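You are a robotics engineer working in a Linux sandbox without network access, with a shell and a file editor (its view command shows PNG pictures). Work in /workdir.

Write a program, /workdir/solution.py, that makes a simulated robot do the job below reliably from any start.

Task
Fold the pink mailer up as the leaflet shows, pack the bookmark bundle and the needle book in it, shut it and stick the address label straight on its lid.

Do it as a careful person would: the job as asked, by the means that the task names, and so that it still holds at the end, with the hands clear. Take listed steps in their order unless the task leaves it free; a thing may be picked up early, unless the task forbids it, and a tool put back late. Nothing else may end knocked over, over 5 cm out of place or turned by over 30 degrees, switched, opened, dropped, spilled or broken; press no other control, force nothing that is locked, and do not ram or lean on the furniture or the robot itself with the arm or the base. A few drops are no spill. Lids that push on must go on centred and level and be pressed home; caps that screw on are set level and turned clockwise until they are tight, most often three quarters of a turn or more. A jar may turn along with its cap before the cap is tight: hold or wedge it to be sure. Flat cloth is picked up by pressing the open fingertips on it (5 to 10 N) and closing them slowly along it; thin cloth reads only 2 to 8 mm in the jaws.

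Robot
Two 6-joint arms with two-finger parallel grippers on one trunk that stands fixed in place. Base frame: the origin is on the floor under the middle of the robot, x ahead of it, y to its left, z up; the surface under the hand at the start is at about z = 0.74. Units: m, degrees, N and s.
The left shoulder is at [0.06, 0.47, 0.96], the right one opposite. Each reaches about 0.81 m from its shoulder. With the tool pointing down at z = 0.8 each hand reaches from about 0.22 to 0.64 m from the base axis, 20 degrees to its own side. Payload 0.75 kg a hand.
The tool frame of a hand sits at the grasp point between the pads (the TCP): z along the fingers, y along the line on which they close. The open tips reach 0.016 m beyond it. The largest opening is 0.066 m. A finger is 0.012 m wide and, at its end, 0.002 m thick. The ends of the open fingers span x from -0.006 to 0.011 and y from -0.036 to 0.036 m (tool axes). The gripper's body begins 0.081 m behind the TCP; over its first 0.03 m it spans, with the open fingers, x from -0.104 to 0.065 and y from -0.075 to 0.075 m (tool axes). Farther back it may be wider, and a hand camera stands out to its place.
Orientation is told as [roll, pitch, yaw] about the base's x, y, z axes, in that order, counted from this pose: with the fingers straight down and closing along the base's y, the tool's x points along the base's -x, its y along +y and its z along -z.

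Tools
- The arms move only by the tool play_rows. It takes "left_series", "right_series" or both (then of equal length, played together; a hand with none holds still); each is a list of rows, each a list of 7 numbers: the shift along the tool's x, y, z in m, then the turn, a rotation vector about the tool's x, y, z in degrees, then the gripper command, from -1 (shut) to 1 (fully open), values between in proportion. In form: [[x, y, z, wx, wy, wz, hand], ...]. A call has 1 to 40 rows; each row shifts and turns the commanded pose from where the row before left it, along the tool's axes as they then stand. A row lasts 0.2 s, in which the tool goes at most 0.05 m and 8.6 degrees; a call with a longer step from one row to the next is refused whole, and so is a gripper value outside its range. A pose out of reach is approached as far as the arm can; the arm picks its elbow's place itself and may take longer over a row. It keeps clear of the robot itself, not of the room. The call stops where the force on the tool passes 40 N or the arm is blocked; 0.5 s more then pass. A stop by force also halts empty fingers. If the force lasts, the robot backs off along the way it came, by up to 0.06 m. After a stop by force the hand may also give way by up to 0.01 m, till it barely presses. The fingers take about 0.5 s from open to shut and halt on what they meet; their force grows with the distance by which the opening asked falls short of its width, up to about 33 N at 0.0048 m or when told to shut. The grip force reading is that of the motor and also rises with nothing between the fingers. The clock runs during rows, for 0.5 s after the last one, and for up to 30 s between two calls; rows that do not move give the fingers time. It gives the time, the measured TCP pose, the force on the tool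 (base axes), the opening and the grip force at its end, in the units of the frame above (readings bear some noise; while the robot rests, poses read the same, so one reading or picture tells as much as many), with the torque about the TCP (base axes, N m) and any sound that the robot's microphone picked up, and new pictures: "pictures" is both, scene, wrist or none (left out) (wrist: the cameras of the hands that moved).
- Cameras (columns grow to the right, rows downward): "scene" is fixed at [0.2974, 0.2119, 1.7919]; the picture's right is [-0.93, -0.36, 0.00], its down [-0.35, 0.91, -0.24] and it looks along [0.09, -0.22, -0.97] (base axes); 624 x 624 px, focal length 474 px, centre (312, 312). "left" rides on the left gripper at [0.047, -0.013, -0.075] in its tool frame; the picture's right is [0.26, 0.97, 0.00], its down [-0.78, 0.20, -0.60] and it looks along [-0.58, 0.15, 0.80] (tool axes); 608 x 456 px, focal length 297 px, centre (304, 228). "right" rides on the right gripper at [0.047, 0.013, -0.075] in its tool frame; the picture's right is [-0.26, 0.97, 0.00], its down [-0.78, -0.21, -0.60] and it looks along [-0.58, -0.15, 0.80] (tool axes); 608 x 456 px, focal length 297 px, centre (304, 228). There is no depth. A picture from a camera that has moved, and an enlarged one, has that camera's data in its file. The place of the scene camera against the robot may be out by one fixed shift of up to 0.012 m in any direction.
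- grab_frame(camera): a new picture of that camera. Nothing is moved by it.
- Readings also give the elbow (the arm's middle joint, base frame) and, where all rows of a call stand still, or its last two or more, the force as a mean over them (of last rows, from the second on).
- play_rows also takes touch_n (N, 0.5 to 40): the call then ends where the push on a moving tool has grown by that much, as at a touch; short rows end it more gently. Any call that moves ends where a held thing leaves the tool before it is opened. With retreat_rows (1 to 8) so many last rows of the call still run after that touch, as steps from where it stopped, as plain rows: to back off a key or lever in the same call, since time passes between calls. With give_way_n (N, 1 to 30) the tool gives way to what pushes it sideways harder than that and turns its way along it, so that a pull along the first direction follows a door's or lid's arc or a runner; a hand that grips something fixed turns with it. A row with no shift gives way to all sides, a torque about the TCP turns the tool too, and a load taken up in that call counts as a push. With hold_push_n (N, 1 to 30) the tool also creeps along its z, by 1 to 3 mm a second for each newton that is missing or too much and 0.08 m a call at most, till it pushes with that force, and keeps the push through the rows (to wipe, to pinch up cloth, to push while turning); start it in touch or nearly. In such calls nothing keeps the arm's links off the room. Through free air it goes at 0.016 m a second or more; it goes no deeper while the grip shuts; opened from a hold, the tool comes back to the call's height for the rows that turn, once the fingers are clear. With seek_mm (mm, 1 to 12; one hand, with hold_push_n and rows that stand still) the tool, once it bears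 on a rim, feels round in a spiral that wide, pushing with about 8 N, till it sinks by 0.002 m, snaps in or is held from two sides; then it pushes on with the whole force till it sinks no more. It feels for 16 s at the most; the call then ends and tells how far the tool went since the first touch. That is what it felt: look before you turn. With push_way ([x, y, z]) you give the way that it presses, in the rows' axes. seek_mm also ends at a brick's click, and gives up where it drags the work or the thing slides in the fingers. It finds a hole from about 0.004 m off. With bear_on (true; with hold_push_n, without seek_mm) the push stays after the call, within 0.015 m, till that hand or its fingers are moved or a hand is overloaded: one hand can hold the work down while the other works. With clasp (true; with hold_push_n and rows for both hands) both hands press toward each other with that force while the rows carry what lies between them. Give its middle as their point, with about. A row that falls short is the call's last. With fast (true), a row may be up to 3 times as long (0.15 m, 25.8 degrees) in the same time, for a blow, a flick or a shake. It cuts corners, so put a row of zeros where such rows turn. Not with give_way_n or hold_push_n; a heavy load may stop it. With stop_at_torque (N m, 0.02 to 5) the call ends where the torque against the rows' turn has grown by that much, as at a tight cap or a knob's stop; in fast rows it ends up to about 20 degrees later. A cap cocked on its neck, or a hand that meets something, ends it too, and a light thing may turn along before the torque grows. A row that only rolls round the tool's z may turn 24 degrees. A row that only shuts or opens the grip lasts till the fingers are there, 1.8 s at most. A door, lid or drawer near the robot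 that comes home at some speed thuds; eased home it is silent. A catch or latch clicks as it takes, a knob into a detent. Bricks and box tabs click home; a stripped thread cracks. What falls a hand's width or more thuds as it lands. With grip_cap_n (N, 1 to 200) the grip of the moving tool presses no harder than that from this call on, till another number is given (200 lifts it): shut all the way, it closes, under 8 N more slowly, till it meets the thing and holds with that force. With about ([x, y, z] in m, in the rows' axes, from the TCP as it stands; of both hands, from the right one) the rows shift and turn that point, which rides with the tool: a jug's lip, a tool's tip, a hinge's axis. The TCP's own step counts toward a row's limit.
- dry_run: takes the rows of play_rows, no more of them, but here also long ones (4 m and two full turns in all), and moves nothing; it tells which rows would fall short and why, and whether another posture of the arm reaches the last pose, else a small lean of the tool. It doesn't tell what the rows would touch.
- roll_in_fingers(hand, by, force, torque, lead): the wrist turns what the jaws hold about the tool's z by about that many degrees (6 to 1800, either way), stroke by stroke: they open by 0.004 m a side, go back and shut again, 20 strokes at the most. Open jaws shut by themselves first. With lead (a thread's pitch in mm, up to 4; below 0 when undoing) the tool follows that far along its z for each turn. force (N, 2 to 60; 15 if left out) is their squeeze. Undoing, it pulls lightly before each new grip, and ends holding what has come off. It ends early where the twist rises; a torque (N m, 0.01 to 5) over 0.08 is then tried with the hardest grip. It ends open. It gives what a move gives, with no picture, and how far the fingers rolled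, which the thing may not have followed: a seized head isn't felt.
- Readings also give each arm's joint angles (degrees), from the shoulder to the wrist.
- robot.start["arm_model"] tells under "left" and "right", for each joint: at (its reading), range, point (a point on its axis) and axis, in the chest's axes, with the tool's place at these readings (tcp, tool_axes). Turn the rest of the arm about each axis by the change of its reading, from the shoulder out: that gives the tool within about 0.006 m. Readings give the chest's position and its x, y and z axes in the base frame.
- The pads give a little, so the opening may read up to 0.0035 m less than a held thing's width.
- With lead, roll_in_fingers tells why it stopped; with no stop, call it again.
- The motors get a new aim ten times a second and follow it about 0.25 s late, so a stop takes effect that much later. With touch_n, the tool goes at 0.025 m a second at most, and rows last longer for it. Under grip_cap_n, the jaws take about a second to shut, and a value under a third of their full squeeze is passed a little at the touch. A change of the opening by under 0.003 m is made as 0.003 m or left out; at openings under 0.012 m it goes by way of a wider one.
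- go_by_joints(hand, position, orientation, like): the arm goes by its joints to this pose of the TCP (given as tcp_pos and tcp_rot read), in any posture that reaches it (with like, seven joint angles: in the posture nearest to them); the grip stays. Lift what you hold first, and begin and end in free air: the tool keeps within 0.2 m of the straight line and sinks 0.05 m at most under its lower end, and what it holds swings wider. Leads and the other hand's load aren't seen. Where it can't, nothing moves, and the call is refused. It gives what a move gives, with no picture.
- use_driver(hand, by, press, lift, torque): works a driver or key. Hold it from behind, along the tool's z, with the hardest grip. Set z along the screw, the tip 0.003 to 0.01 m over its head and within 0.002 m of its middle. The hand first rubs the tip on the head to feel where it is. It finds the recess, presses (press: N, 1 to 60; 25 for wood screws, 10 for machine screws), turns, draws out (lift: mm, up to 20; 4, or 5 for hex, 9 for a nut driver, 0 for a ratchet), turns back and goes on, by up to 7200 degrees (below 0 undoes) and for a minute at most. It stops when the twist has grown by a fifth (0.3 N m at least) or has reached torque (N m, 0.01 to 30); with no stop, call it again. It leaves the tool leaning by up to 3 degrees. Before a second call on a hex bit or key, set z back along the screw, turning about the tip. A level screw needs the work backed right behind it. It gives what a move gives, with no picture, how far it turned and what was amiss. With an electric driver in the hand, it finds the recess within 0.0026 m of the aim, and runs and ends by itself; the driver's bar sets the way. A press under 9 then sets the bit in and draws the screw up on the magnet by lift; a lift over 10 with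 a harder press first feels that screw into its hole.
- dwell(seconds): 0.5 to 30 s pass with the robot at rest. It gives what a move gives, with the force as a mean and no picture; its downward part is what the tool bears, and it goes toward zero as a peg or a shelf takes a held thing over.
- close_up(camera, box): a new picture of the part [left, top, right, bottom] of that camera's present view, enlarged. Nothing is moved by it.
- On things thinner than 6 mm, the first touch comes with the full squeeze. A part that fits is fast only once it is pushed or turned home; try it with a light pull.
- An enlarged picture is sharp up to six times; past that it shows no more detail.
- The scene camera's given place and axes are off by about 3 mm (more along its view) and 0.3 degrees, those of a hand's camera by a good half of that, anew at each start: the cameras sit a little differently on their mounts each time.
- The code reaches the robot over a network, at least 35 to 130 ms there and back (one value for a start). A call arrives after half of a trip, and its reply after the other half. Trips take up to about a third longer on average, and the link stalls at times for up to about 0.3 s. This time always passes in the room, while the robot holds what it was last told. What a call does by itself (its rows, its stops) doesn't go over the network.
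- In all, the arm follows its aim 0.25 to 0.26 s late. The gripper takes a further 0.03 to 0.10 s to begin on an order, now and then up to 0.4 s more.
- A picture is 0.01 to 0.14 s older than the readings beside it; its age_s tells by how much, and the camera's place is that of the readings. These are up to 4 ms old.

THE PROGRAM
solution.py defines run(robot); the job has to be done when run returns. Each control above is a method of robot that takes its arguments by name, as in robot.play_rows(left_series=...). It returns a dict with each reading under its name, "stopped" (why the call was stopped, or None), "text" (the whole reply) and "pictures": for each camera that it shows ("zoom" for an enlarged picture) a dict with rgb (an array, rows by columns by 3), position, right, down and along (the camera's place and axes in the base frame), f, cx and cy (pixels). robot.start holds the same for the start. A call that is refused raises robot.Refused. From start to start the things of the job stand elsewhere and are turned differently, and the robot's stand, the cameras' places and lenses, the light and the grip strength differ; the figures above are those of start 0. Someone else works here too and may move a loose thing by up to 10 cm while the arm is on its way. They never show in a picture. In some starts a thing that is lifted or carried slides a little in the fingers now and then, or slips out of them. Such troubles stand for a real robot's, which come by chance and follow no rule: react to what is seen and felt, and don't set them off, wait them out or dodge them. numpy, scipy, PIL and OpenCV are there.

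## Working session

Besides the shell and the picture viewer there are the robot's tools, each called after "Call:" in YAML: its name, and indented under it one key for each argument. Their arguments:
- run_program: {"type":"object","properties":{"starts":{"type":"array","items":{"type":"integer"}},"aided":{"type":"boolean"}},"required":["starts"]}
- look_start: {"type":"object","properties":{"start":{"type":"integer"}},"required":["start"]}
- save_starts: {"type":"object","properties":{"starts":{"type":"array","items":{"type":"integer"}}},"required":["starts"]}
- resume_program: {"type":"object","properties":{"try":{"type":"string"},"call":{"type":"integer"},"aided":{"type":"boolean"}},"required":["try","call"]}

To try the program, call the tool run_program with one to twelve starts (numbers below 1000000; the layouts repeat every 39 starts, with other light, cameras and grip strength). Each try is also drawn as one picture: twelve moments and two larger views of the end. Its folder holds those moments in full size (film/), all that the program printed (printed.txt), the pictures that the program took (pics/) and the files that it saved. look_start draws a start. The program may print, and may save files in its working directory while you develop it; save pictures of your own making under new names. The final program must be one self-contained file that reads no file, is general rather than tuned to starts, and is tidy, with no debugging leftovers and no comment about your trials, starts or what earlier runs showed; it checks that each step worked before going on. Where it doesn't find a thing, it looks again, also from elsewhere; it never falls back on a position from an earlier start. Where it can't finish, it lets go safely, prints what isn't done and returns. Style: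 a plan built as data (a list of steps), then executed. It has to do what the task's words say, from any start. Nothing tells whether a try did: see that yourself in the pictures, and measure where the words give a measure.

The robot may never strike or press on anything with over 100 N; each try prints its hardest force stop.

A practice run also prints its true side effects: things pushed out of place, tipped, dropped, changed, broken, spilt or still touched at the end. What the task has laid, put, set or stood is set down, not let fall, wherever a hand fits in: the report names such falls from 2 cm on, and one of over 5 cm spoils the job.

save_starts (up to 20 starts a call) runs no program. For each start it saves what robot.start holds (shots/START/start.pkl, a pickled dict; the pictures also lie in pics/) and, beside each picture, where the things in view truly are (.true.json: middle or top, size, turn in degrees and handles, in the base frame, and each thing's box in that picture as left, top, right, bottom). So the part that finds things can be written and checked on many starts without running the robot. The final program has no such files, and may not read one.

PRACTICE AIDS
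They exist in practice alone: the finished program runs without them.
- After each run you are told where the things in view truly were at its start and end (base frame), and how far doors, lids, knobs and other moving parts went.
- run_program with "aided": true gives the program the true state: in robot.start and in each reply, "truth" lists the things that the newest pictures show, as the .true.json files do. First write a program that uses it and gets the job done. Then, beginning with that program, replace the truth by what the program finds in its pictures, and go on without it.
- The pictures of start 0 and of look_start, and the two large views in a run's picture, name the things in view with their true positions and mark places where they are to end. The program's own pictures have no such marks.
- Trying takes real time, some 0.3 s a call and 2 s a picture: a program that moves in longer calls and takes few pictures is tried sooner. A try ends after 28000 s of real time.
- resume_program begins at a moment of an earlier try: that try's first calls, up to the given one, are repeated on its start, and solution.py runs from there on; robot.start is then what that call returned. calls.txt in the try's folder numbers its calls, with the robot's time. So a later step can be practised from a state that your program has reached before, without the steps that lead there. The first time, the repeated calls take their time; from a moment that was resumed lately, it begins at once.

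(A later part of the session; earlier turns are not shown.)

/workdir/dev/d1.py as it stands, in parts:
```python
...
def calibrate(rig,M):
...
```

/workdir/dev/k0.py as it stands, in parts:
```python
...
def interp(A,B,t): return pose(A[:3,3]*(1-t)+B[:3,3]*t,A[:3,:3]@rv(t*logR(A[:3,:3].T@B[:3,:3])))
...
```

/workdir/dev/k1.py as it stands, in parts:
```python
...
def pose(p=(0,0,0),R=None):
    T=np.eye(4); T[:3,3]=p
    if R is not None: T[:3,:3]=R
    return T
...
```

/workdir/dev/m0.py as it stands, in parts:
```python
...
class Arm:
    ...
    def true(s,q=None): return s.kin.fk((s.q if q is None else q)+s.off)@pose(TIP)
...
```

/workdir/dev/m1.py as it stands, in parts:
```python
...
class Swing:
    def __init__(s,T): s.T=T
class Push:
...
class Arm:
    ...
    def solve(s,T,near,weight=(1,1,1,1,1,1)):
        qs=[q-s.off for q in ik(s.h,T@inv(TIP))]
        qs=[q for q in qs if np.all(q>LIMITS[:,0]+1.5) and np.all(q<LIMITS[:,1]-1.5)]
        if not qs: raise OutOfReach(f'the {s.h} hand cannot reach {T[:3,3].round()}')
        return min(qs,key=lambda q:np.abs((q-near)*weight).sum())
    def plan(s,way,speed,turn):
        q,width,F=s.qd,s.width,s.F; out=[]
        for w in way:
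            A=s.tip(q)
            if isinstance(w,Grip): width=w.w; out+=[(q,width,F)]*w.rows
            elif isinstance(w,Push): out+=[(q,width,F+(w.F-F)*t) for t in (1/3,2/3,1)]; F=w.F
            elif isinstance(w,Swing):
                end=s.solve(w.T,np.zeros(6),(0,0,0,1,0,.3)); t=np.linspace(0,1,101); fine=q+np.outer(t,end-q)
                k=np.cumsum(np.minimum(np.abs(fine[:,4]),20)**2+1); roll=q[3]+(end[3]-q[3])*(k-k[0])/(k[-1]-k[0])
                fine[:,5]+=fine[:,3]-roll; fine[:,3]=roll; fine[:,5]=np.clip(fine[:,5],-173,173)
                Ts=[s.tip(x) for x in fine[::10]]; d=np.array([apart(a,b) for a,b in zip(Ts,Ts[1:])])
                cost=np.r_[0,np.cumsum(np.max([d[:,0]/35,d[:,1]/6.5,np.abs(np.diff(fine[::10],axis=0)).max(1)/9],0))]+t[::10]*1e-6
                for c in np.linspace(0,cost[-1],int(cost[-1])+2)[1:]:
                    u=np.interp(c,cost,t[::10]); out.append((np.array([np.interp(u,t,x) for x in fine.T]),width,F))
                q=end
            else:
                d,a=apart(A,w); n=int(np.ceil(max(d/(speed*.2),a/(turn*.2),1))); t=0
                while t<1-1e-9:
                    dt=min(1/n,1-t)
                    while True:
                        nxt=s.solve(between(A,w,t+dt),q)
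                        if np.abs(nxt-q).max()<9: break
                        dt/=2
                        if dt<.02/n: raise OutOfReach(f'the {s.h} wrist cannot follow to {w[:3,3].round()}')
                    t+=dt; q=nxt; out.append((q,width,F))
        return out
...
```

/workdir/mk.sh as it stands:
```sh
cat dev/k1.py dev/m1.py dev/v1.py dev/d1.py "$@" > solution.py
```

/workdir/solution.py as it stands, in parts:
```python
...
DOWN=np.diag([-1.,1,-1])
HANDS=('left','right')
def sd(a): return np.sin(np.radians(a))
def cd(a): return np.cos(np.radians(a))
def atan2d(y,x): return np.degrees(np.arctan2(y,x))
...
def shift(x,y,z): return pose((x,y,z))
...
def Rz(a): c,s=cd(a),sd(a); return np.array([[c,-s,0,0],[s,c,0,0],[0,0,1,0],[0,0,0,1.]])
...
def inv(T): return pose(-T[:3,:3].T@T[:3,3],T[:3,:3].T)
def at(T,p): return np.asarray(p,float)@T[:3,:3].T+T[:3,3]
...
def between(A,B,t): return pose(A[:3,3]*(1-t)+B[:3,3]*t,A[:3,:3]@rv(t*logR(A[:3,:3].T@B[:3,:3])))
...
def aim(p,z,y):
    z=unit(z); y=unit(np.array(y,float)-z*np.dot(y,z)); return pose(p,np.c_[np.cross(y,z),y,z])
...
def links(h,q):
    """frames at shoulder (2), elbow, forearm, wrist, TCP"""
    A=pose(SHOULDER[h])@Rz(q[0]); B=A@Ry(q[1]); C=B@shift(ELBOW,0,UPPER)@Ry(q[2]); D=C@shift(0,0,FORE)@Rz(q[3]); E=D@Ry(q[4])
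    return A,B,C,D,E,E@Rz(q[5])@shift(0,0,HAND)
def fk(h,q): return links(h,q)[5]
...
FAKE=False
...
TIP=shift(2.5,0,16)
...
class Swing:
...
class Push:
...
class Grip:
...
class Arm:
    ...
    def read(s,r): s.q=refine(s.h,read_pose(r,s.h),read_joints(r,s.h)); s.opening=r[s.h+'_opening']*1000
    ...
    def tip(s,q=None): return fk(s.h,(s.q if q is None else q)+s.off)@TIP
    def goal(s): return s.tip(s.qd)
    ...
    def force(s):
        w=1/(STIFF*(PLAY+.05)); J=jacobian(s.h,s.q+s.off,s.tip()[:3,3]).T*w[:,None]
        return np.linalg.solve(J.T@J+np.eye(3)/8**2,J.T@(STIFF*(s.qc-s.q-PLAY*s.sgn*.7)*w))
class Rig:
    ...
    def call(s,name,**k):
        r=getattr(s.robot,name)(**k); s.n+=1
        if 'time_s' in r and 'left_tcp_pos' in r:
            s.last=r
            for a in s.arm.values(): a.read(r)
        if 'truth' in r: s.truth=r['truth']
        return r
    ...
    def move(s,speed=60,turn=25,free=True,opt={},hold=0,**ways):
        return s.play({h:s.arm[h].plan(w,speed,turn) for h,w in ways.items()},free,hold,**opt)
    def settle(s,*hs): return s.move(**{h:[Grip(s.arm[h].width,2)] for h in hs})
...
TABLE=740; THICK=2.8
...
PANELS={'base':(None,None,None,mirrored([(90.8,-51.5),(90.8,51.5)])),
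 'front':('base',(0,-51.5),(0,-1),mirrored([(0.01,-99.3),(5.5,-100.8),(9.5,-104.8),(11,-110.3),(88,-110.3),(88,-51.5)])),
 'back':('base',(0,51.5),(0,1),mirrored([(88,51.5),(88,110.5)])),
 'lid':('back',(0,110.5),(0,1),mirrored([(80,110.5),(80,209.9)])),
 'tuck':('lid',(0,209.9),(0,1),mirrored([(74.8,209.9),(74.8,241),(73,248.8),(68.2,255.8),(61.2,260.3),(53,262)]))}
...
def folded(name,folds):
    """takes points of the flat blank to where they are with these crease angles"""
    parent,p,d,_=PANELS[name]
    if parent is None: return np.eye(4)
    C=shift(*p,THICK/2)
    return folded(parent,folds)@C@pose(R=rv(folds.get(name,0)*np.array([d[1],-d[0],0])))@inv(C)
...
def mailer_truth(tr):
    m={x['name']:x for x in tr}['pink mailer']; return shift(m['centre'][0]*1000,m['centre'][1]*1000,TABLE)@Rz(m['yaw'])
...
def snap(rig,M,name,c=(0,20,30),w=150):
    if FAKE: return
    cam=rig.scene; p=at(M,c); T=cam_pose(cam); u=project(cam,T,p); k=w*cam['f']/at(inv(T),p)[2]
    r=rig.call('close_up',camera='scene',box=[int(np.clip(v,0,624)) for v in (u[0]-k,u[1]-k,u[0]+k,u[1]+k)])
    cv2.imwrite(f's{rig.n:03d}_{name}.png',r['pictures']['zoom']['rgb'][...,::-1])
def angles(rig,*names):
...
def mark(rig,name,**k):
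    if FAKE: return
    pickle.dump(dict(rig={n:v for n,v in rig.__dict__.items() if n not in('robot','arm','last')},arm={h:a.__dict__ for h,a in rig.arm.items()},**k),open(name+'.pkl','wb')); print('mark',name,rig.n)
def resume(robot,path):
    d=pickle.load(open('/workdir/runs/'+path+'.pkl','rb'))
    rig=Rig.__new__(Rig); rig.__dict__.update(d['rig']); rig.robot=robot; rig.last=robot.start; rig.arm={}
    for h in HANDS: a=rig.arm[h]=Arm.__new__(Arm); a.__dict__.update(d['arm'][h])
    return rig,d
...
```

Call:
run_program:
  starts: [24]
  aided: true

```text
start 24: the program ran to its end; ended at 140 s after 60 calls; force stops 3, the hardest at 40 N; side effects: order box front is still touched; picture: runs/022_start24/film.png
truly, at the start (base frame, m): pink mailer middle [0.38, 0.101, 0.741], turned -79.0 degrees; bookmark bundle middle [0.538, 0.422, 0.753], turned -84.0 degrees; pink mailer inside top [0.384, 0.102, 0.743], turned -79.0 degrees; needle book middle [0.433, 0.414, 0.753], turned -90.0 degrees; address label middle [0.429, -0.276, 0.815], turned -107.0 degrees; pink mailer right front ear middle [0.322, -0.022, 0.741], turned to -0.0 degrees (shut 90.0, open 0.0); pink mailer right outer wall middle [0.402, -0.017, 0.741], turned to -0.0 degrees (shut 90.0, open 0.0); pink mailer front wall middle [0.301, 0.086, 0.741], turned to 0.0 degrees (shut 90.0, open 0.0); pink mailer right wall top middle [0.409, -0.05, 0.741], turned to -0.0 degrees (shut 90.0, open 0.0); pink mailer right inner wall middle [0.414, -0.081, 0.741], turned to -0.0 degrees (shut 90.0, open 0.0); white order tray middle [0.483, 0.418, 0.746], turned -86.0 degrees; pink mailer left lid wing middle [0.519, 0.23, 0.741], turned to 0.0 degrees (shut 90.0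, open 0.0); pink mailer left back ear middle [0.437, 0.224, 0.741], turned to 0.0 degrees (shut 90.0, open 0.0); pink mailer left inner wall middle [0.345, 0.283, 0.741], turned to -0.0 degrees (shut 90.0, open 0.0); pink mailer right back ear middle [0.479, 0.008, 0.741], turned to 0.0 degrees (shut 90.0, open 0.0); pink mailer left wall top middle [0.351, 0.252, 0.741], turned to -0.0 degrees (shut 90.0, open 0.0)
truly, at the end (base frame, m): pink mailer middle [0.41, 0.134, 0.742], turned -80.0 degrees; bookmark bundle middle [0.544, 0.434, 0.753], turned -90.0 degrees; pink mailer inside top [0.414, 0.134, 0.743], turned -80.0 degrees; needle book middle [0.44, 0.436, 0.753], turned -96.0 degrees; address label middle [0.429, -0.276, 0.815], turned -107.0 degrees; pink mailer front wall middle [0.331, 0.119, 0.741], turned to 0.0 degrees (shut 90.0, open 0.0); pink mailer right front ear middle [0.351, 0.018, 0.758], turned to 46.4 degrees (shut 90.0, open 0.0); pink mailer left front ear middle [0.312, 0.227, 0.742], turned to 0.2 degrees (shut 90.0, open 0.0); pink mailer left outer wall middle [0.389, 0.252, 0.742], turned to 0.0 degrees (shut 90.0, open 0.0); pink mailer right outer wall middle [0.432, 0.015, 0.742], turned to 0.1 degrees (shut 90.0, open 0.0); pink mailer right wall top middle [0.438, -0.017, 0.742], turned to 0.0 degrees (shut 90.0, open 0.0); pink mailer right inner wall middle [0.444, -0.049, 0.742], turned to 0.0 degrees (shut 90.0, open 0.0); pink mailer back wall middle [0.49, 0.148, 0.742], turned to -0.0 degrees (shut 90.0, open 0.0); pink mailer left wall top middle [0.383, 0.285, 0.742], turned to 0.1 degrees (shut 90.0, open 0.0); pink mailer left back ear middle [0.469, 0.256, 0.742], turned to 0.0 degrees (shut 90.0, open 0.0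); pink mailer left inner wall middle [0.377, 0.316, 0.742], turned to 0.1 degrees (shut 90.0, open 0.0)
truly, parts that move: pink mailer right front ear turns from 90 (shut) to 0 (open) degrees: -0 at the start, -0 to 101.8 on the way, 46.4 at the end; pink mailer right outer wall turns from 90 (shut) to 0 (open) degrees: -0 at the start, -0 to 0.1 on the way, 0.1 at the end; pink mailer front wall turns from 90 (shut) to 0 (open) degrees: 0 at the start, 0 to 0.1 on the way, 0 at the end; pink mailer right wall top turns from 90 (shut) to 0 (open) degrees: -0 at the start, -0 to -0 on the way, 0 at the end; pink mailer right inner wall turns from 90 (shut) to 0 (open) degrees: -0 at the start, -0 to -0 on the way, 0 at the end; pink mailer left lid wing turns from 90 (shut) to 0 (open) degrees: 0 at the start, 0 to 0 on the way, 0 at the end; pink mailer left back ear turns from 90 (shut) to 0 (open) degrees: 0 at the start, 0 to 0 on the way, 0 at the end; pink mailer left inner wall turns from 90 (shut) to 0 (open) degrees: -0 at the start, -0 to 0.2 on the way, 0.1 at the end
RFE=25 @[380 101 742]-79
RFE=7 @[380 104 742]-79
RFE=11 @[380 104 742]-79
mark under 18
45 RFE=36 @[380 104 742]-79 RFE=20  [-3.1  0.5 -1.8] [-2.7  3.1  5.1] 33
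90 RFE=87 @[380 104 742]-79 RFE=42  [-3.6  2.   2.4] [0.1 1.4 7.3] 86
90 RFE=87 @[380 104 742]-79 RFE=44  [ 2.5 -2.2  3.1] [-1.3  2.1  5.2] 86
90 RFE=85 @[380 104 742]-79 RFE=50  [ 0.  -1.3  1. ] [-2.4  2.1  2.9] 84
110 RFE=102 @[380 104 742]-79 RFE=55  [-4.   0.3  0.8] [ 1.8 -0.7  3.8] 102
120 RFE=94 @[380 104 742]-79 RFE=56  [-11.9  -2.8   4.6] [ 3.  -1.9  4. ] 93
130 RFE=83 @[380 106 742]-79 RFE=57  [-19.6  -4.4  -0.8] [ 1.9 -1.8  1.2] 84
STOP 48 stopped in row 16 (right hand): the force on the tool passed its limit at 40 N (the readings are from after the stop) (hand on the other arm); the commanded pose is now the measured one
140 RFE=57 @[383 111 742]-78 RFE=37  [0.1 0.3 1.3] [ 14.5 -10.   -0.9] 75
STOP 52 stopped in row 17 (right hand): the force on the tool passed its limit at 40 N (the readings are from after the stop) (hand on the other arm); the commanded pose is now the measured one
150 RFE=45 @[395 122 742]-79 RFE=45  [0.1 0.3 1.3] [13.9 -9.6 -1.5] 97
STOP 56 stopped in row 22 (right hand): the force on the tool passed its limit at 40 N (the readings are from after the stop) (hand on the other arm); the commanded pose is now the measured one
165 RFE=46 @[409 134 741]-80 RFE=46  [-0.2  0.4  0.4] [10.6 -8.5 -4.6] 139
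```

```bash
cd /workdir
cat > dev/geo.py <<'E'
def box_pts(x,y,z,step=8):
    g=[np.linspace(a,b,max(2,int(abs(b-a)/step)+1)) for a,b in (x,y,z)]; P=np.array(np.meshgrid(*g)).reshape(3,-1).T
    return P[np.any([(P[:,i]==g[i][0])|(P[:,i]==g[i][-1]) for i in range(3)],0)]
def cyl_pts(r,z0,z1,step=12):
    a=np.arange(0,360,30); return np.array([(r*cd(t),r*sd(t),z) for z in np.arange(z0,z1+1,step) for t in a])
def finger_pts():
    P=[]
    for d in np.r_[0:20:2,20:89:4]:
        y0=np.interp(d,[0,25,75,88],[0,1,6,6]); y1=np.interp(d,[0,53,70,88],[2.2,24,26,26]); x0=np.interp(d,[0,75,88],[-5.8,-32,-32]); x1=np.interp(d,[0,55,70,88],[5.8,16,26,26])
        P.append(box_pts((x0,x1),(y0,y1),(-d,-d),3 if d<20 else 6) if d==0 else np.array([(x,y,-d) for x in np.linspace(x0,x1,5) for y in (y0,y1)]+[(x,y,-d) for x in (x0,x1) for y in np.linspace(y0,y1,4)[1:-1]]))
    return np.vstack(P)
FP=finger_pts()
BODY={'rail':box_pts((-32,20),(-77,77),(-117,-88)),'cam':box_pts((20,62),(-30,30),(-108,-83)),'D405':np.vstack([box_pts((-122,-60),(-27,27),(-155,-110)),box_pts((-60,-30),(-20,20),(-135,-110))]),'wrist':cyl_pts(33,-235,-117)-[2.5,0,0]}
def hand_pts(h,q,w):
    L=links(h,q); T=L[5]@TIP; w=max(w,0)/2; o={}
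    for n,s in(('-',-1),('+',1)):
        P=(FP+[0,w,0])*[1,s,1]; k=P[:,2]>-11; o['tip'+n]=at(T,P[k]); o['fing'+n]=at(T,P[~k])
    for n,P in BODY.items(): o[n]=at(T,P)
    o['fore']=at(L[3],cyl_pts(30,-300,10,20))
    return o
def poly_sd(poly,P):
    poly=np.array(poly,float); a=poly; b=np.roll(poly,-1,0); e=b-a; w=P[:,None]-a
    t=np.clip((w*e).sum(2)/(e*e).sum(1),0,1); d=np.linalg.norm(w-t[...,None]*e,axis=2).min(1)
    c=((a[:,1]>P[:,None,1])!=(b[:,1]>P[:,None,1]))&(w[...,0]<e[:,0]*w[...,1]/np.where(e[:,1]==0,1e-9,e[:,1]))
    return np.where(c.sum(1)%2==1,-d,d)
def panel_dist(name,T,P):
    Q=at(inv(T),P); z=np.abs(Q[:,2]-THICK/2)-THICK/2; k=z<20
    if not k.any(): return 20
    d=poly_sd(PANELS[name][3],Q[k,:2]); z=z[k]; out=np.where((d>0)|(z>0),np.hypot(np.maximum(d,0),np.maximum(z,0)),np.maximum(d,z)).min()
    s=Q[k,2][(d<0)&(z<12)]-THICK/2
    if len(s) and s.min()<0<s.max(): out=min(out,max(d[z<5].min() if (z<5).any() else -3,-min(-s.min(),s.max())-1.4))
    return out
def box_dist(T,half,P):
    d=np.abs(at(inv(T),P))-half; return (np.linalg.norm(np.maximum(d,0),axis=1)+np.minimum(d.max(1),0)).min()
def clearances(state,M,folds,things={},hands=HANDS):
    """state: hand -> (q,width). returns {(what,what):distance}"""
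    pts={h:hand_pts(h,*state[h]) for h in state}; o={}
    Ts={n:M@folded(n,folds) for n in PANELS} if M is not None else {}
    for h in hands:
        for n,P in pts[h].items():
            key=h[0]+'.'+n; o[key,'table']=P[:,2].min()-TABLE
            o[key,'robot']=box_dist(shift(-140,0,825),np.array([300,700,35]),P)
            for t,(T,half) in things.items(): o[key,t]=box_dist(T,half,P)
            for p,T in Ts.items(): o[key,p]=panel_dist(p,T,P)
    if len(state)==2:
        names=list(pts['right']); B=np.vstack(list(pts['right'].values())); lab=np.repeat(range(len(names)),[len(p) for p in pts['right'].values()]); tree=cKDTree(B)
        for n,P in pts['left'].items():
            d,j=tree.query(P); o['l.'+n,'r.'+names[lab[j[d.argmin()]]]]=d.min()-5
    return o
def things_of(truth):
    o={}
    for t in truth:
        c=np.array(t.get('centre',t.get('top',[0,0,0])))*1000; T=shift(c[0],c[1],TABLE)@Rz(t.get('yaw',0))
        if t['name']=='address label': o['feeder']=(T@shift(0,36,38),np.array([60,71,38]))
        if t['name']=='white order tray': o['tray']=(T@shift(0,0,10),np.array([85,115,11]))
    return o
E
cat > dev/fake.py <<'E'
"""offline stand-in: python3 dev/fake.py START [-v] (runs solution.py; checks reach, joints, clearances)"""
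import sys,json,glob,pickle,numpy as np
G={}; exec(open('solution.py').read(),G); exec(open('dev/geo.py').read(),G); globals().update({k:v for k,v in G.items() if k[0]!='_'})
def truth_of(n):
    t={}
    for f in glob.glob(f'shots/{n%39}/pics/*.true.json'):
        d=json.load(open(f)); t.update({x['name']:x for x in (d if isinstance(d,list) else d['things'])})
    return list(t.values())
class Fake:
    def __init__(s,n,verbose=True):
        s.start=pickle.load(open(f'shots/{n%39}/start.pkl','rb')); s.start['truth']=truth_of(n); s.things=things_of(s.start['truth'])
        s.r=dict(s.start); s.rows=0; s.folds={}; s.M=None; s.verbose=verbose; s.log=[]
    def watch(s,rig,steps):
        s.rig=rig; o=[]; worst={}; new=dict(getattr(rig,'folds',{})); M=getattr(rig,'M',None); n=len(next(iter(steps.values())))
        for i in sorted(set(list(range(0,n,2))+[n-1])):
            t=(i+1)/n; st={h:((steps[h][i][0],steps[h][i][1]) if h in steps else (rig.arm[h].qd,rig.arm[h].width)) for h in HANDS}
            st={h:(q,w if w>0 or not hasattr(rig,'held') else rig.held.get(h,0)) for h,(q,w) in st.items()}
            f={k:s.folds.get(k,0)*(1-t)+v*t for k,v in new.items()}
            for k,d in clearances(st,between(s.M,M,t) if s.M is not None else M,f,s.things).items(): worst[k]=min(worst.get(k,99),d)
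        s.folds=new; s.M=M; s.rows+=n
        for h,p in steps.items():
            Q=np.array([x[0] for x in p]); m=np.abs(Q[:,4]).min(); o.append(h[0]+(f' SING{m:.0f}' if m<12 else '')+(str(Q[-1].round().astype(int)) if '-q' in sys.argv else ''))
        lim=lambda k:-3.5 if 'tip' in k[0] and not k[1].startswith('r.') else 1 if 'fing' in k[0] and not k[1].startswith('r.') else 15 if k[1]=='robot' or k[1].startswith('r.') else 5
        bad={k:d for k,d in worst.items() if d<lim(k)}; tag=getattr(rig,'tag','') or 'line%d'%next(f.lineno for f in __import__('inspect').stack() if f.function not in('watch','play','move','settle'))
        s.log.append((tag,bad))
        if s.verbose and (bad or '-v' in sys.argv or 'SING' in ''.join(o)): print('  ',tag,n,*o,*[f'{a}/{b}:{d:.0f}' for (a,b),d in bad.items()])
    def play_rows(s,**k):
        for h in HANDS:
            if h+'_series' in k:
                a=s.rig.arm[h]; T=fk(h,a.qd); sg=-1 if h=='left' else 1
                s.r[h+'_tcp_pos']=T[:3,3]/1000; s.r[h+'_tcp_rot']=Rotation.from_matrix(T[:3,:3]@DOWN).as_euler('xyz',degrees=True)
                s.r[h+'_joint angles']=np.insert(a.qd*[sg,1,1,sg,1,sg],2,0); s.r[h+'_opening']=max(a.width,getattr(s.rig,'held',{}).get(h,0))/1000
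        return dict(s.r,text='',stopped=None)
    def dwell(s,**k): return dict(s.r,text='',stopped=None)
G['FAKE']=True
if __name__=='__main__':
    G['print']=lambda *a,**k:None
    f=Fake(int(sys.argv[1])); G['run'](f); print('rows',f.rows)
E
cat > dev/e11.py <<'E'
def run(robot):
    rig,d=resume(robot,'022_start24/under') if not FAKE else (Rig(robot),dict(M=mailer_truth(robot.start['truth'])))
    M=rig.M=d['M']@shift(-3*(not FAKE),0,0); A=lambda:angles(rig,'R front ear'); a=rig.arm['right']; rig.folds={}
    def R(X,Z,t,Y=-75): return M@aim((X,Y,Z),(-sd(t),0,-cd(t)),(-1,0,0))@shift(0,33,0)
    L=lambda z:M@aim((-45,-75,z),(.9,.3,-1),(0,1,0))
    if FAKE: rig.move(right=[Swing(R(125,3,55))],left=[Grip(0),Swing(M@aim((-10,-75,3),(.3,0,-1),(-1,0,0)))])
    rig.move(left=[Push(0,0,0),shift(0,0,30)@rig.arm['left'].goal(),L(30),L(8)],free=False); rig.settle('left')
    rig.move(left=[L(3),Push(0,0,-25)],speed=20,free=False); mark(rig,'under',M=M)
    arc=lambda a,r=38:R(87.4+r*cd(a)+1.4*sd(a),1.4+r*sd(a)-1.4*cd(a),55-max(0,a-90)*.7)
    a0=10
    for top,wait in ((110,0),(120,0),(120,30),(120,60),(120,120),(130,0),(140,0),(150,0),(165,0)):
        rig.folds['R front ear']=top
        rig.move(right=[arc(a) for a in np.linspace(a0,top,8)],speed=50,free=False); x=A(); a0=50; F=M[:3,:3].T@a.force(); p=at(inv(M),at(a.tip(),(0,-33,0)))
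        if top in(165,): snap(rig,M,'top',(70,-75,20),80)
        for _ in range(wait//30): rig.call('dwell',seconds=30)
        rig.folds['R front ear']=a0
        rig.move(right=[arc(a) for a in np.linspace(top,a0,8)],speed=60,free=False); y=A(); rig.call('dwell',seconds=5)
        print(top,wait,x,y[:7],A()[:7],F.round(1),round(atan2d(p[2]-1.4,p[0]-87.4)))
E
sh mk.sh dev/e11.py; time python3 dev/fake.py 24
```

```text
Traceback (most recent call last):
  File "/workdir/dev/fake.py", line 38, in <module>
    f=Fake(int(sys.argv[1])); G['run'](f); print('rows',f.rows)
                              ~~~~~~~~^^^
  File "<string>", line 271, in run
  File "<string>", line 159, in move
  File "<string>", line 114, in plan
OutOfReach: the left wrist cannot follow to [298. 131. 770.]

real	0m1.007s
user	0m0.847s
sys	0m0.118s
```

```bash
cd /workdir; sed -i 's/(.9,.3,-1),(0,1,0))/(.5,-.3,-1),(-1,0,0))/; s/shift(0,0,30)@rig.arm\[.left.\].goal(),L(30)/shift(0,0,30)@rig.arm["left"].goal(),Swing(L(40))/' dev/e11.py; sh mk.sh dev/e11.py; time python3 dev/fake.py 24
```

```text
   line277 12 r r.tip-/R front ear:-4 r.fing-/R front ear:-4
   line281 10 r r.tip-/R front ear:-6 r.fing-/R front ear:0
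   line277 12 r r.tip-/R front ear:-7
   line281 12 r r.tip-/R front ear:-7 r.fing-/R front ear:-2
   line277 12 r r.tip-/R front ear:-7
   line281 12 r r.tip-/R front ear:-7 r.fing-/R front ear:-2
   line277 12 r r.tip-/R front ear:-7
   line281 12 r r.tip-/R front ear:-7 r.fing-/R front ear:-2
   line277 12 r r.tip-/R front ear:-7
   line281 12 r r.tip-/R front ear:-7 r.fing-/R front ear:-2
   line277 15 r r.tip-/R front ear:-6 r.fing-/R front ear:-5
   line281 15 r r.tip-/R front ear:-6 r.fing-/R front ear:-6
   line277 17 r r.tip-/R front ear:-7 r.fing-/R front ear:-4 l.rail/r.fing+:3
   line281 17 r r.tip-/R front ear:-7 r.fing-/R front ear:-5 l.rail/r.fing+:3
   line277 17 r r.tip-/R front ear:-6 r.fing-/R front ear:-0 l.rail/r.fing+:-4
   line281 16 r r.tip-/R front ear:-7 r.fing-/R front ear:-5 l.rail/r.fing+:-4
   line277 23 r r.tip-/R front ear:-6 r.fing-/R front ear:-1 l.rail/r.fing+:-3 l.wrist/r.rail:13 l.rail/r.rail:-2 l.cam/r.rail:-1 l.fing-/r.rail:5
   line281 21 r r.tip-/R front ear:-7 r.fing-/R front ear:-6 l.fing-/r.rail:5 l.rail/r.fing+:-3 l.cam/r.rail:-1 l.wrist/r.rail:13 l.rail/r.rail:-2
rows 295
real	0m4.694s
user	0m4.651s
sys	0m0.069s
```

```bash
cd /workdir; sed -i 's/aim((-45,-75,z)/aim((-75,-75,z)/' dev/e11.py; sh mk.sh dev/e11.py; python3 dev/fake.py 24 | grep ' l\.'
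```

```text
   line277 17 r r.tip-/R front ear:-6 r.fing-/R front ear:-0 l.rail/r.rail:12
   line281 16 r r.tip-/R front ear:-7 r.fing-/R front ear:-5 l.rail/r.rail:12
   line277 23 r r.tip-/R front ear:-6 r.fing-/R front ear:-1 l.rail/r.rail:-2
   line281 21 r r.tip-/R front ear:-7 r.fing-/R front ear:-6 l.rail/r.rail:-2
```

Call:
resume_program:
  try: "022_start24"
  call: 18
  aided: true

```text
start 24: the program ran to its end; ended at 375 s after 65 calls; force stops 0; side effects: order box front is still touched; picture: runs/023_start24/film.png
truly, at the start (base frame, m): pink mailer middle [0.38, 0.101, 0.741], turned -79.0 degrees; bookmark bundle middle [0.538, 0.422, 0.753], turned -84.0 degrees; pink mailer inside top [0.384, 0.102, 0.743], turned -79.0 degrees; needle book middle [0.433, 0.414, 0.753], turned -90.0 degrees; address label middle [0.429, -0.276, 0.815], turned -107.0 degrees; pink mailer right front ear middle [0.322, -0.022, 0.741], turned to -0.0 degrees (shut 90.0, open 0.0); pink mailer right outer wall middle [0.402, -0.017, 0.741], turned to -0.0 degrees (shut 90.0, open 0.0); pink mailer front wall middle [0.301, 0.086, 0.741], turned to 0.0 degrees (shut 90.0, open 0.0); pink mailer right wall top middle [0.409, -0.05, 0.741], turned to -0.0 degrees (shut 90.0, open 0.0); pink mailer right inner wall middle [0.414, -0.081, 0.741], turned to -0.0 degrees (shut 90.0, open 0.0); white order tray middle [0.483, 0.418, 0.746], turned -86.0 degrees; pink mailer left lid wing middle [0.519, 0.23, 0.741], turned to 0.0 degrees (shut 90.0, open 0.0); pink mailer left back ear middle [0.437, 0.224, 0.741], turned to 0.0 degrees (shut 90.0, open 0.0); pink mailer left inner wall middle [0.345, 0.283, 0.741], turned to -0.0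 degrees (shut 90.0, open 0.0); pink mailer right back ear middle [0.479, 0.008, 0.741], turned to 0.0 degrees (shut 90.0, open 0.0); pink mailer left wall top middle [0.351, 0.252, 0.741], turned to -0.0 degrees (shut 90.0, open 0.0)
truly, at the end (base frame, m): pink mailer middle [0.381, 0.105, 0.742], turned -79.0 degrees; bookmark bundle middle [0.538, 0.422, 0.753], turned -84.0 degrees; pink mailer inside top [0.385, 0.106, 0.743], turned -79.0 degrees; needle book middle [0.433, 0.414, 0.753], turned -90.0 degrees; address label middle [0.429, -0.276, 0.815], turned -107.0 degrees; pink mailer left front ear middle [0.283, 0.199, 0.742], turned to 0.1 degrees (shut 90.0, open 0.0); pink mailer right front ear middle [0.319, 0.005, 0.764], turned to 89.9 degrees (shut 90.0, open 0.0); pink mailer front wall middle [0.302, 0.09, 0.741], turned to 0.1 degrees (shut 90.0, open 0.0); pink mailer left outer wall middle [0.359, 0.224, 0.742], turned to 0.1 degrees (shut 90.0, open 0.0); pink mailer right outer wall middle [0.403, -0.013, 0.742], turned to 0.3 degrees (shut 90.0, open 0.0); pink mailer left wall top middle [0.353, 0.256, 0.742], turned to -0.1 degrees (shut 90.0, open 0.0); pink mailer right wall top middle [0.409, -0.045, 0.742], turned to -0.0 degrees (shut 90.0, open 0.0); pink mailer right inner wall middle [0.415, -0.077, 0.742], turned to -0.0 degrees (shut 90.0, open 0.0); pink mailer left inner wall middle [0.347, 0.287, 0.742], turned to -0.0 degrees (shut 90.0, open 0.0); pink mailer left back ear middle [0.439, 0.228, 0.742], turned to 0.0 degrees (shut 90.0, open 0.0); pink mailer right back ear middle [0.48, 0.012, 0.742], turned to -0.0 degrees (shut 90.0, open 0.0)
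truly, parts that move: pink mailer right front ear turns from 90 (shut) to 0 (open) degrees: -0 at the start, -0 to 158.5 on the way, 89.9 at the end; pink mailer right outer wall turns from 90 (shut) to 0 (open) degrees: -0 at the start, -0 to 0.3 on the way, 0.3 at the end; pink mailer front wall turns from 90 (shut) to 0 (open) degrees: 0 at the start, 0 to 0.1 on the way, 0.1 at the end; pink mailer right wall top turns from 90 (shut) to 0 (open) degrees: -0 at the start, -0 to -0 on the way, -0 at the end; pink mailer right inner wall turns from 90 (shut) to 0 (open) degrees: -0 at the start, -0 to -0 on the way, -0 at the end; pink mailer left lid wing turns from 90 (shut) to 0 (open) degrees: 0 at the start, 0 to 0 on the way, 0 at the end; pink mailer left back ear turns from 90 (shut) to 0 (open) degrees: 0 at the start, 0 to 0 on the way, 0 at the end; pink mailer left inner wall turns from 90 (shut) to 0 (open) degrees: -0 at the start, -0 to -0 on the way, -0 at the end
mark under 21
110 0 RFE=108 @[380 105 742]-79 RFE=54  RFE=54  [-0.1 -0.9  2.2] 106
120 0 RFE=117 @[380 105 742]-79 RFE=61  RFE=61  [ 0.2 -1.4  5.1] 115
120 30 RFE=119 @[380 104 742]-79 RFE=72  RFE=72  [ 0.9 -1.9 -0.1] 116
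120 60 RFE=120 @[380 104 742]-79 RFE=73  RFE=73  [ 0.2 -0.9  5.4] 117
120 120 RFE=119 @[380 104 742]-79 RFE=73  RFE=73  [ 3.5 -2.8  2.4] 117
130 0 RFE=129 @[380 104 742]-79 RFE=74  RFE=74  [ 2.6 -3.2  7.4] 126
140 0 RFE=139 @[380 104 742]-79 RFE=78  RFE=78  [ 2.2 -2.5  8.5] 137
150 0 RFE=149 @[380 104 742]-79 RFE=82  RFE=82  [-0.5 -0.9  3.6] 148
165 0 RFE=158 @[381 105 742]-79 RFE=90  RFE=90  [ -7.5  -0.3 -10.2] 158
```

```bash
cd /workdir
cat > dev/e12.py <<'E'
def run(robot):
    rig=Rig(robot); M=rig.M=calibrate(rig,mailer_truth(robot.start['truth'])); a=rig.arm['left']; rig.folds={}
    def A(): angles(rig,'front'); return 0 if FAKE else rig.true['front']
    def P(Z,t,w=66,Y=-47,X=-60): return M@aim((X,Y,Z),(0,-sd(t),-cd(t)),(0,1,0))@shift(0,-w/2,0)
    rig.move(right=[Swing(pose([330,-300,950],DOWN))],left=[Swing(P(100,0)),P(30,-2)],speed=120)
    for cap,N in ((3,10),(8,12),(16,20)):
        rig.move(left=[P(12,-2-A()*1.1)],speed=40); rig.settle('left'); t0=A()
        rig.move(left=[P(2.6,-2),Push(0,0,-N)],speed=20,free=False)
        rig.move(left=[Grip(0,9)],free=False,opt=dict(grip_cap_n=cap)); w=a.opening or 63; Y=-47-(66-w)/2
        a.qd=a.solve(P(2.6,-2,w,Y),a.qd); o=[]
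        for t in range(2,32,2):
            rig.move(left=[P(2.6,t,w,Y)],speed=20,turn=10,free=False); x=A(); o.append(f'{x:.0f}:{a.opening:.1f}:{rig.last["left_gripper_force"]:.0f}')
            if a.opening<w-3: break
        rig.move(left=[Grip(66),Push(0,0,0),P(40,0)],free=False,opt=dict(grip_cap_n=200)); print(cap,N,t0,*o,'rest',A())
        if not FAKE: M=rig.M=M@shift(*at(inv(mailer_truth(robot.start['truth']) if cap==3 else M0),rig.trueM[:3,3])); M0=rig.trueM
E
sh mk.sh dev/e12.py; python3 dev/fake.py 24 | head -5;python3 dev/fake.py 16 | head -5
```

```text
rows 117
rows 111
```

Call:
run_program:
  starts: [63]
  aided: true

```text
start 63: the program ran to its end; ended at 72 s after 49 calls; force stops 0; side effects: none; picture: runs/024_start63/film.png
truly, at the start (base frame, m): pink mailer middle [0.38, 0.101, 0.741], turned -79.0 degrees; bookmark bundle middle [0.538, 0.422, 0.753], turned -84.0 degrees; pink mailer inside top [0.384, 0.102, 0.743], turned -79.0 degrees; needle book middle [0.433, 0.414, 0.753], turned -90.0 degrees; address label middle [0.429, -0.276, 0.815], turned -107.0 degrees; pink mailer right front ear middle [0.322, -0.022, 0.741], turned to -0.0 degrees (shut 90.0, open 0.0); pink mailer right outer wall middle [0.402, -0.017, 0.741], turned to -0.0 degrees (shut 90.0, open 0.0); pink mailer right wall top middle [0.409, -0.05, 0.741], turned to -0.0 degrees (shut 90.0, open 0.0); pink mailer right inner wall middle [0.414, -0.081, 0.741], turned to -0.0 degrees (shut 90.0, open 0.0); pink mailer front wall middle [0.301, 0.086, 0.741], turned to 0.0 degrees (shut 90.0, open 0.0); pink mailer right back ear middle [0.479, 0.008, 0.741], turned to 0.0 degrees (shut 90.0, open 0.0); pink mailer back wall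 middle [0.46, 0.116, 0.741], turned to -0.0 degrees (shut 90.0, open 0.0); pink mailer right lid wing middle [0.557, 0.032, 0.741], turned to 0.0 degrees (shut 90.0, open 0.0); white order tray middle [0.483, 0.418, 0.746], turned -86.0 degrees; pink mailer left inner wall middle [0.345, 0.283, 0.741], turned to -0.0 degrees (shut 90.0, open 0.0); pink mailer left front ear middle [0.281, 0.194, 0.741], turned to -0.0 degrees (shut 90.0, open 0.0)
truly, at the end (base frame, m): pink mailer middle [0.38, 0.1, 0.742], turned -79.0 degrees; bookmark bundle middle [0.538, 0.422, 0.753], turned -84.0 degrees; pink mailer inside top [0.384, 0.101, 0.743], turned -79.0 degrees; needle book middle [0.433, 0.414, 0.753], turned -90.0 degrees; address label middle [0.429, -0.276, 0.815], turned -107.0 degrees; pink mailer left front ear middle [0.281, 0.193, 0.742], turned to 0.1 degrees (shut 90.0, open 0.0); pink mailer front wall middle [0.301, 0.085, 0.742], turned to 0.3 degrees (shut 90.0, open 0.0); pink mailer left outer wall middle [0.358, 0.218, 0.742], turned to 0.4 degrees (shut 90.0, open 0.0); pink mailer left wall top middle [0.351, 0.251, 0.742], turned to -0.0 degrees (shut 90.0, open 0.0); pink mailer left inner wall middle [0.345, 0.282, 0.742], turned to -0.0 degrees (shut 90.0, open 0.0); pink mailer right front ear middle [0.323, -0.023, 0.742], turned to 0.3 degrees (shut 90.0, open 0.0); pink mailer left back ear middle [0.438, 0.223, 0.742], turned to 0.0 degrees (shut 90.0, open 0.0); pink mailer back wall middle [0.46, 0.116, 0.742], turned to -0.1 degrees (shut 90.0, open 0.0); pink mailer right outer wall middle [0.403, -0.018, 0.742], turned to 0.3 degrees (shut 90.0, open 0.0); pink mailer right wall top middle [0.409, -0.05, 0.742], turned to -0.1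 degrees (shut 90.0, open 0.0); pink mailer right back ear middle [0.479, 0.007, 0.742], turned to 0.0 degrees (shut 90.0, open 0.0)
truly, parts that move: pink mailer right front ear turns from 90 (shut) to 0 (open) degrees: -0 at the start, -0 to 0.3 on the way, 0.3 at the end; pink mailer right outer wall turns from 90 (shut) to 0 (open) degrees: -0 at the start, -0 to 0.3 on the way, 0.3 at the end; pink mailer right wall top turns from 90 (shut) to 0 (open) degrees: -0 at the start, -0.1 to -0 on the way, -0.1 at the end; pink mailer right inner wall turns from 90 (shut) to 0 (open) degrees: -0 at the start, -0 to -0 on the way, -0 at the end; pink mailer front wall turns from 90 (shut) to 0 (open) degrees: 0 at the start, 0 to 12.2 on the way, 0.3 at the end; pink mailer right back ear turns from 90 (shut) to 0 (open) degrees: 0 at the start, 0 to 0 on the way, 0 at the end; pink mailer back wall turns from 90 (shut) to 0 (open) degrees: -0 at the start, -0.1 to -0 on the way, -0.1 at the end; pink mailer right lid wing turns from 90 (shut) to 0 (open) degrees: 0 at the start, 0 to 0 on the way, 0 at the end
3 10 0.0 4:63.6:4 6:63.6:3 0:51.2:0 rest 0.4
8 12 0.4 5:62.0:7 7:62.0:6 9:61.6:6 11:61.6:5 12:61.6:6 0:45.2:0 rest 0.4
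16 20 0.4 4:56.8:16 rest 0.3
```

```bash
cd /workdir; cat > dev/e9.py <<'E'
def run(robot):
    rig=Rig(robot); M=rig.M=calibrate(rig,mailer_truth(robot.start['truth'])); A=lambda:angles(rig,'front'); rig.folds={}
    def P(Z,t,w=66,Y=-47,X=-60): return M@aim((X,Y,Z),(0,-sd(t),-cd(t)),(0,1,0))@shift(0,-w/2,0)
    def R(X,Y,Z,t=30,az=80):
        d=np.array([-cd(az),sd(az),0]); return M@aim((X,Y,Z),d*sd(t)-[0,0,cd(t)],d)@shift(0,20,0)
    rig.move(right=[Grip(40),Swing(R(60,-118,100)),R(60,-118,20)],left=[Swing(P(100,0)),P(30,-2)],speed=120)
    rig.move(left=[P(10,-2)],right=[R(60,-118,4)],speed=40); rig.settle('left','right')
    rig.move(left=[P(2.6,-2),Push(0,0,-16)],speed=20,free=False); rig.held={'left':63}
    rig.move(left=[Grip(0,9)],free=False,opt=dict(grip_cap_n=10)); a=rig.arm['left']; w=a.opening; Y=-47-(66-w)/2
    a.qd=a.solve(P(2.6,-2,w,Y),a.qd); rig.folds['front']=13
    rig.move(left=[P(2.6,10,w,Y)],speed=20,turn=15,free=False); print(w,A())
    rig.move(right=[R(60,-104,4)],speed=30); print(angles(rig)); rig.held={}
    L=lambda z:M@aim((10,10,z),(.7,-.3,-1),(-1,0,0))
    rig.move(left=[Grip(66),Push(0,0,0),P(60,0),Grip(0),Swing(L(50)),L(8)],free=False,opt=dict(grip_cap_n=200)); rig.settle('left')
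    rig.move(left=[L(3),Push(0,0,-25)],speed=20,free=False); print(A()); mark(rig,'under',M=M)
    arc=lambda a,r=54:R(60,-51.5-r*cd(a)-3*sd(a),1.4+r*sd(a)-3*cd(a),30-min(a,90)*.2)
    a0=8
    for top in (20,35,50,70,90):
        rig.folds['front']=top
        rig.move(right=[arc(a) for a in np.linspace(a0,top,4)],speed=40,free=False); x=A(); a0=top; F=M[:3,:3].T@rig.arm['right'].force()
        print(top,x,F.round(1),(M[:3,:3].T@rig.arm['left'].force()).round(1),rig.last['right_contact_force'],rig.last['right_ft_torque'])
    snap(rig,M,'top',(30,-50,20),120)
    rig.move(right=[arc(a) for a in np.linspace(a0,30,4)],speed=40,free=False); print(A())
E
sh mk.sh dev/e9.py; python3 dev/fake.py 24
```

```text
   line270 20 r l r.rail/robot:8 l.D405/r.rail:-4 l.D405/r.fing+:-4Traceback (most recent call last):
  File "/workdir/dev/fake.py", line 38, in <module>
    f=Fake(int(sys.argv[1])); G['run'](f); print('rows',f.rows)
                              ~~~~~~~~^^^
  File "<string>", line 271, in run
  File "<string>", line 159, in move
  File "<string>", line 114, in plan
OutOfReach: the right wrist cannot follow to [292.  26. 754.]
```

```bash
cd /workdir; cat >> dev/k1.py <<'E'
def hand(p,z,y,big,off=0):
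    """fingers along z, closing along y, big camera toward big; the point off along y from the middle of the tips is at p"""
    T=aim(p,z,y)@shift(0,-off,0)
    return T@Rz(180) if T[:3,0]@big>0 else T
def lean(t,az): return np.array([-sd(t)*cd(az),-sd(t)*sd(az),-cd(t)])
E
python3 - <<'E'
s=open('dev/e9.py').read()
s=s.replace("M@aim((X,Y,Z),(0,-sd(t),-cd(t)),(0,1,0))@shift(0,-w/2,0)","M@hand((X,Y,Z),lean(t,90),(0,1,0),(-1,0,0),w/2)")
s=s.replace("d=np.array([-cd(az),sd(az),0]); return M@aim((X,Y,Z),d*sd(t)-[0,0,cd(t)],d)@shift(0,20,0)","return M@hand((X,Y,Z),lean(t,-az),(cd(az),-sd(az),0),(1,0,0),20)").replace("t=30,az=80","t=28,az=100")
open('dev/e9.py','w').write(s)
E
sh mk.sh dev/e9.py; python3 dev/fake.py 24 -q -v
```

```text
   line275 35 r SING0[ 75  45  79 146 -53   4] l[ -56   26  110    3   43 -159] r.rail/robot:10 l.wrist/r.fing+:-3 l.fore/r.fing+:-3 l.wrist/r.fing-:-4 l.fore/r.fing-:-4 l.fore/r.tip-:-3 l.wrist/r.cam:-2 l.fore/r.cam:-1 l.cam/r.cam:-1
   line276 3 l[ -56   29  110    3   40 -159] r[ 75  47  79 145 -51   6] r.rail/robot:10 l.cam/r.cam:-2
   line276 2 l[ -56   29  110    3   40 -159] r[ 75  47  79 145 -51   6] r.rail/robot:10 l.cam/r.cam:-2
   line277 5 l[ -56   30  110    3   39 -159] r.rail/robot:10 l.cam/r.cam:-2
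   line278 9 l[ -56   30  110    3   39 -159] r.rail/robot:10 l.cam/r.cam:-2
   line280 5 l[ -50   32  105  -12   48 -142] r.rail/robot:10 l.cam/r.cam:-2
   line281 3 r[ 73  48  77 145 -52   4] r.fing-/front:-0 r.rail/robot:15 l.cam/r.cam:-1
   line283 35 l[-35  41  98 -58  41  -5] r.fing-/front:-0 l.cam/r.cam:-1
   line283 2 l[-35  41  98 -58  41  -5] r.fing-/front:-0
   line284 5 l[-35  42  98 -59  41  -4] r.fing-/front:-0
   line289 4 r[ 73  47  76 149 -53   0] r.tip-/front:-4
   line289 4 r[ 71  46  73 153 -55  -6]
   line289 4 r[ 69  46  70 158 -58 -11]
   line289 4 r[ 66  48  64 164 -62 -18]
   line289 4 r[ 63  52  55 169 -68 -24]
   line292 10 r[ 71  46  74 152 -54  -4] r.tip+/front:-4
rows 134
```

```bash
cd /workdir; python3 - <<'E'
s=open('dev/e9.py').read()
s=s.replace("X=-60","X=-76").replace("R(60,","R(78,").replace("az=100","az=85").replace("    rig.move(right=[Grip(40),Swing(R(78,-118,100)),R(78,-118,20)],left=[Swing(P(100,0)),P(30,-2)],speed=120)","    rig.move(left=[Swing(P(100,0,X=-200))],right=[Grip(40),Swing(R(200,-110,120))]);rig.move(right=[R(78,-116,20)],left=[P(30,-2)],speed=120)").replace("-118","-116")
open('dev/e9.py','w').write(s)
E
sh mk.sh dev/e9.py; python3 dev/fake.py 24 -q
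```

```text
   line275 7 r[ 72  40  90 -37  40 173] l[ -55   25  114    3   41 -158] r.rail/robot:14Traceback (most recent call last):
  File "/workdir/dev/fake.py", line 38, in <module>
    f=Fake(int(sys.argv[1])); G['run'](f); print('rows',f.rows)
                              ~~~~~~~~^^^
  File "<string>", line 276, in run
  File "<string>", line 164, in move
  File "<string>", line 119, in plan
OutOfReach: the right wrist cannot follow to [298.   7. 753.]
```

```bash
cd /workdir; python3 - <<'E'
s=open('dev/m1.py').read()
s=s.replace("def __init__(s,T): s.T=T","def __init__(s,T,bend=0): s.T=T; s.bend=bend").replace("end=s.solve(w.T,np.zeros(6),(0,0,0,1,0,.3))","end=s.solve(w.T,np.array([0,0,0,0,w.bend*90,0]),(0,0,0,1,abs(w.bend)*100,.3))")
open('dev/m1.py','w').write(s)
s=open('dev/e9.py').read()
s=s.replace("Swing(R(200,-110,120))","Swing(R(200,-110,120),-1)")
open('dev/e9.py','w').write(s)
E
sh mk.sh dev/e9.py; python3 dev/fake.py 24 -q
```

```text
   line275 29 l[ -42   -1  134    0   47 -143] r SING1[ 63  14 113 147 -38 -20]
   line275 7 r[ 72  40  90 143 -40  -7] l[ -55   25  114    3   41 -158] r.rail/robot:14
   line276 3 l[ -55   27  114    3   38 -158] r[ 72  42  90 141 -39  -5] r.rail/robot:14
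   line276 2 l[ -55   27  114    3   38 -158] r[ 72  42  90 141 -39  -5] r.rail/robot:14
   line277 5 l[ -55   29  114    3   37 -158] r.rail/robot:14
   line278 9 l[ -55   29  114    3   37 -158] r.rail/robot:14
   line280 5 l[ -49   31  109  -12   46 -141] r.rail/robot:14
   line281 2 r[ 71  43  88 142 -39  -7] r.fing-/front:1
   line283 34 l[-35  41  98 -58  41  -5] r.fing-/front:1
   line283 2 l[-35  41  98 -58  41  -5] r.fing-/front:1
   line284 5 l[-35  42  98 -59  41  -4] r.fing-/front:1
rows 133
```

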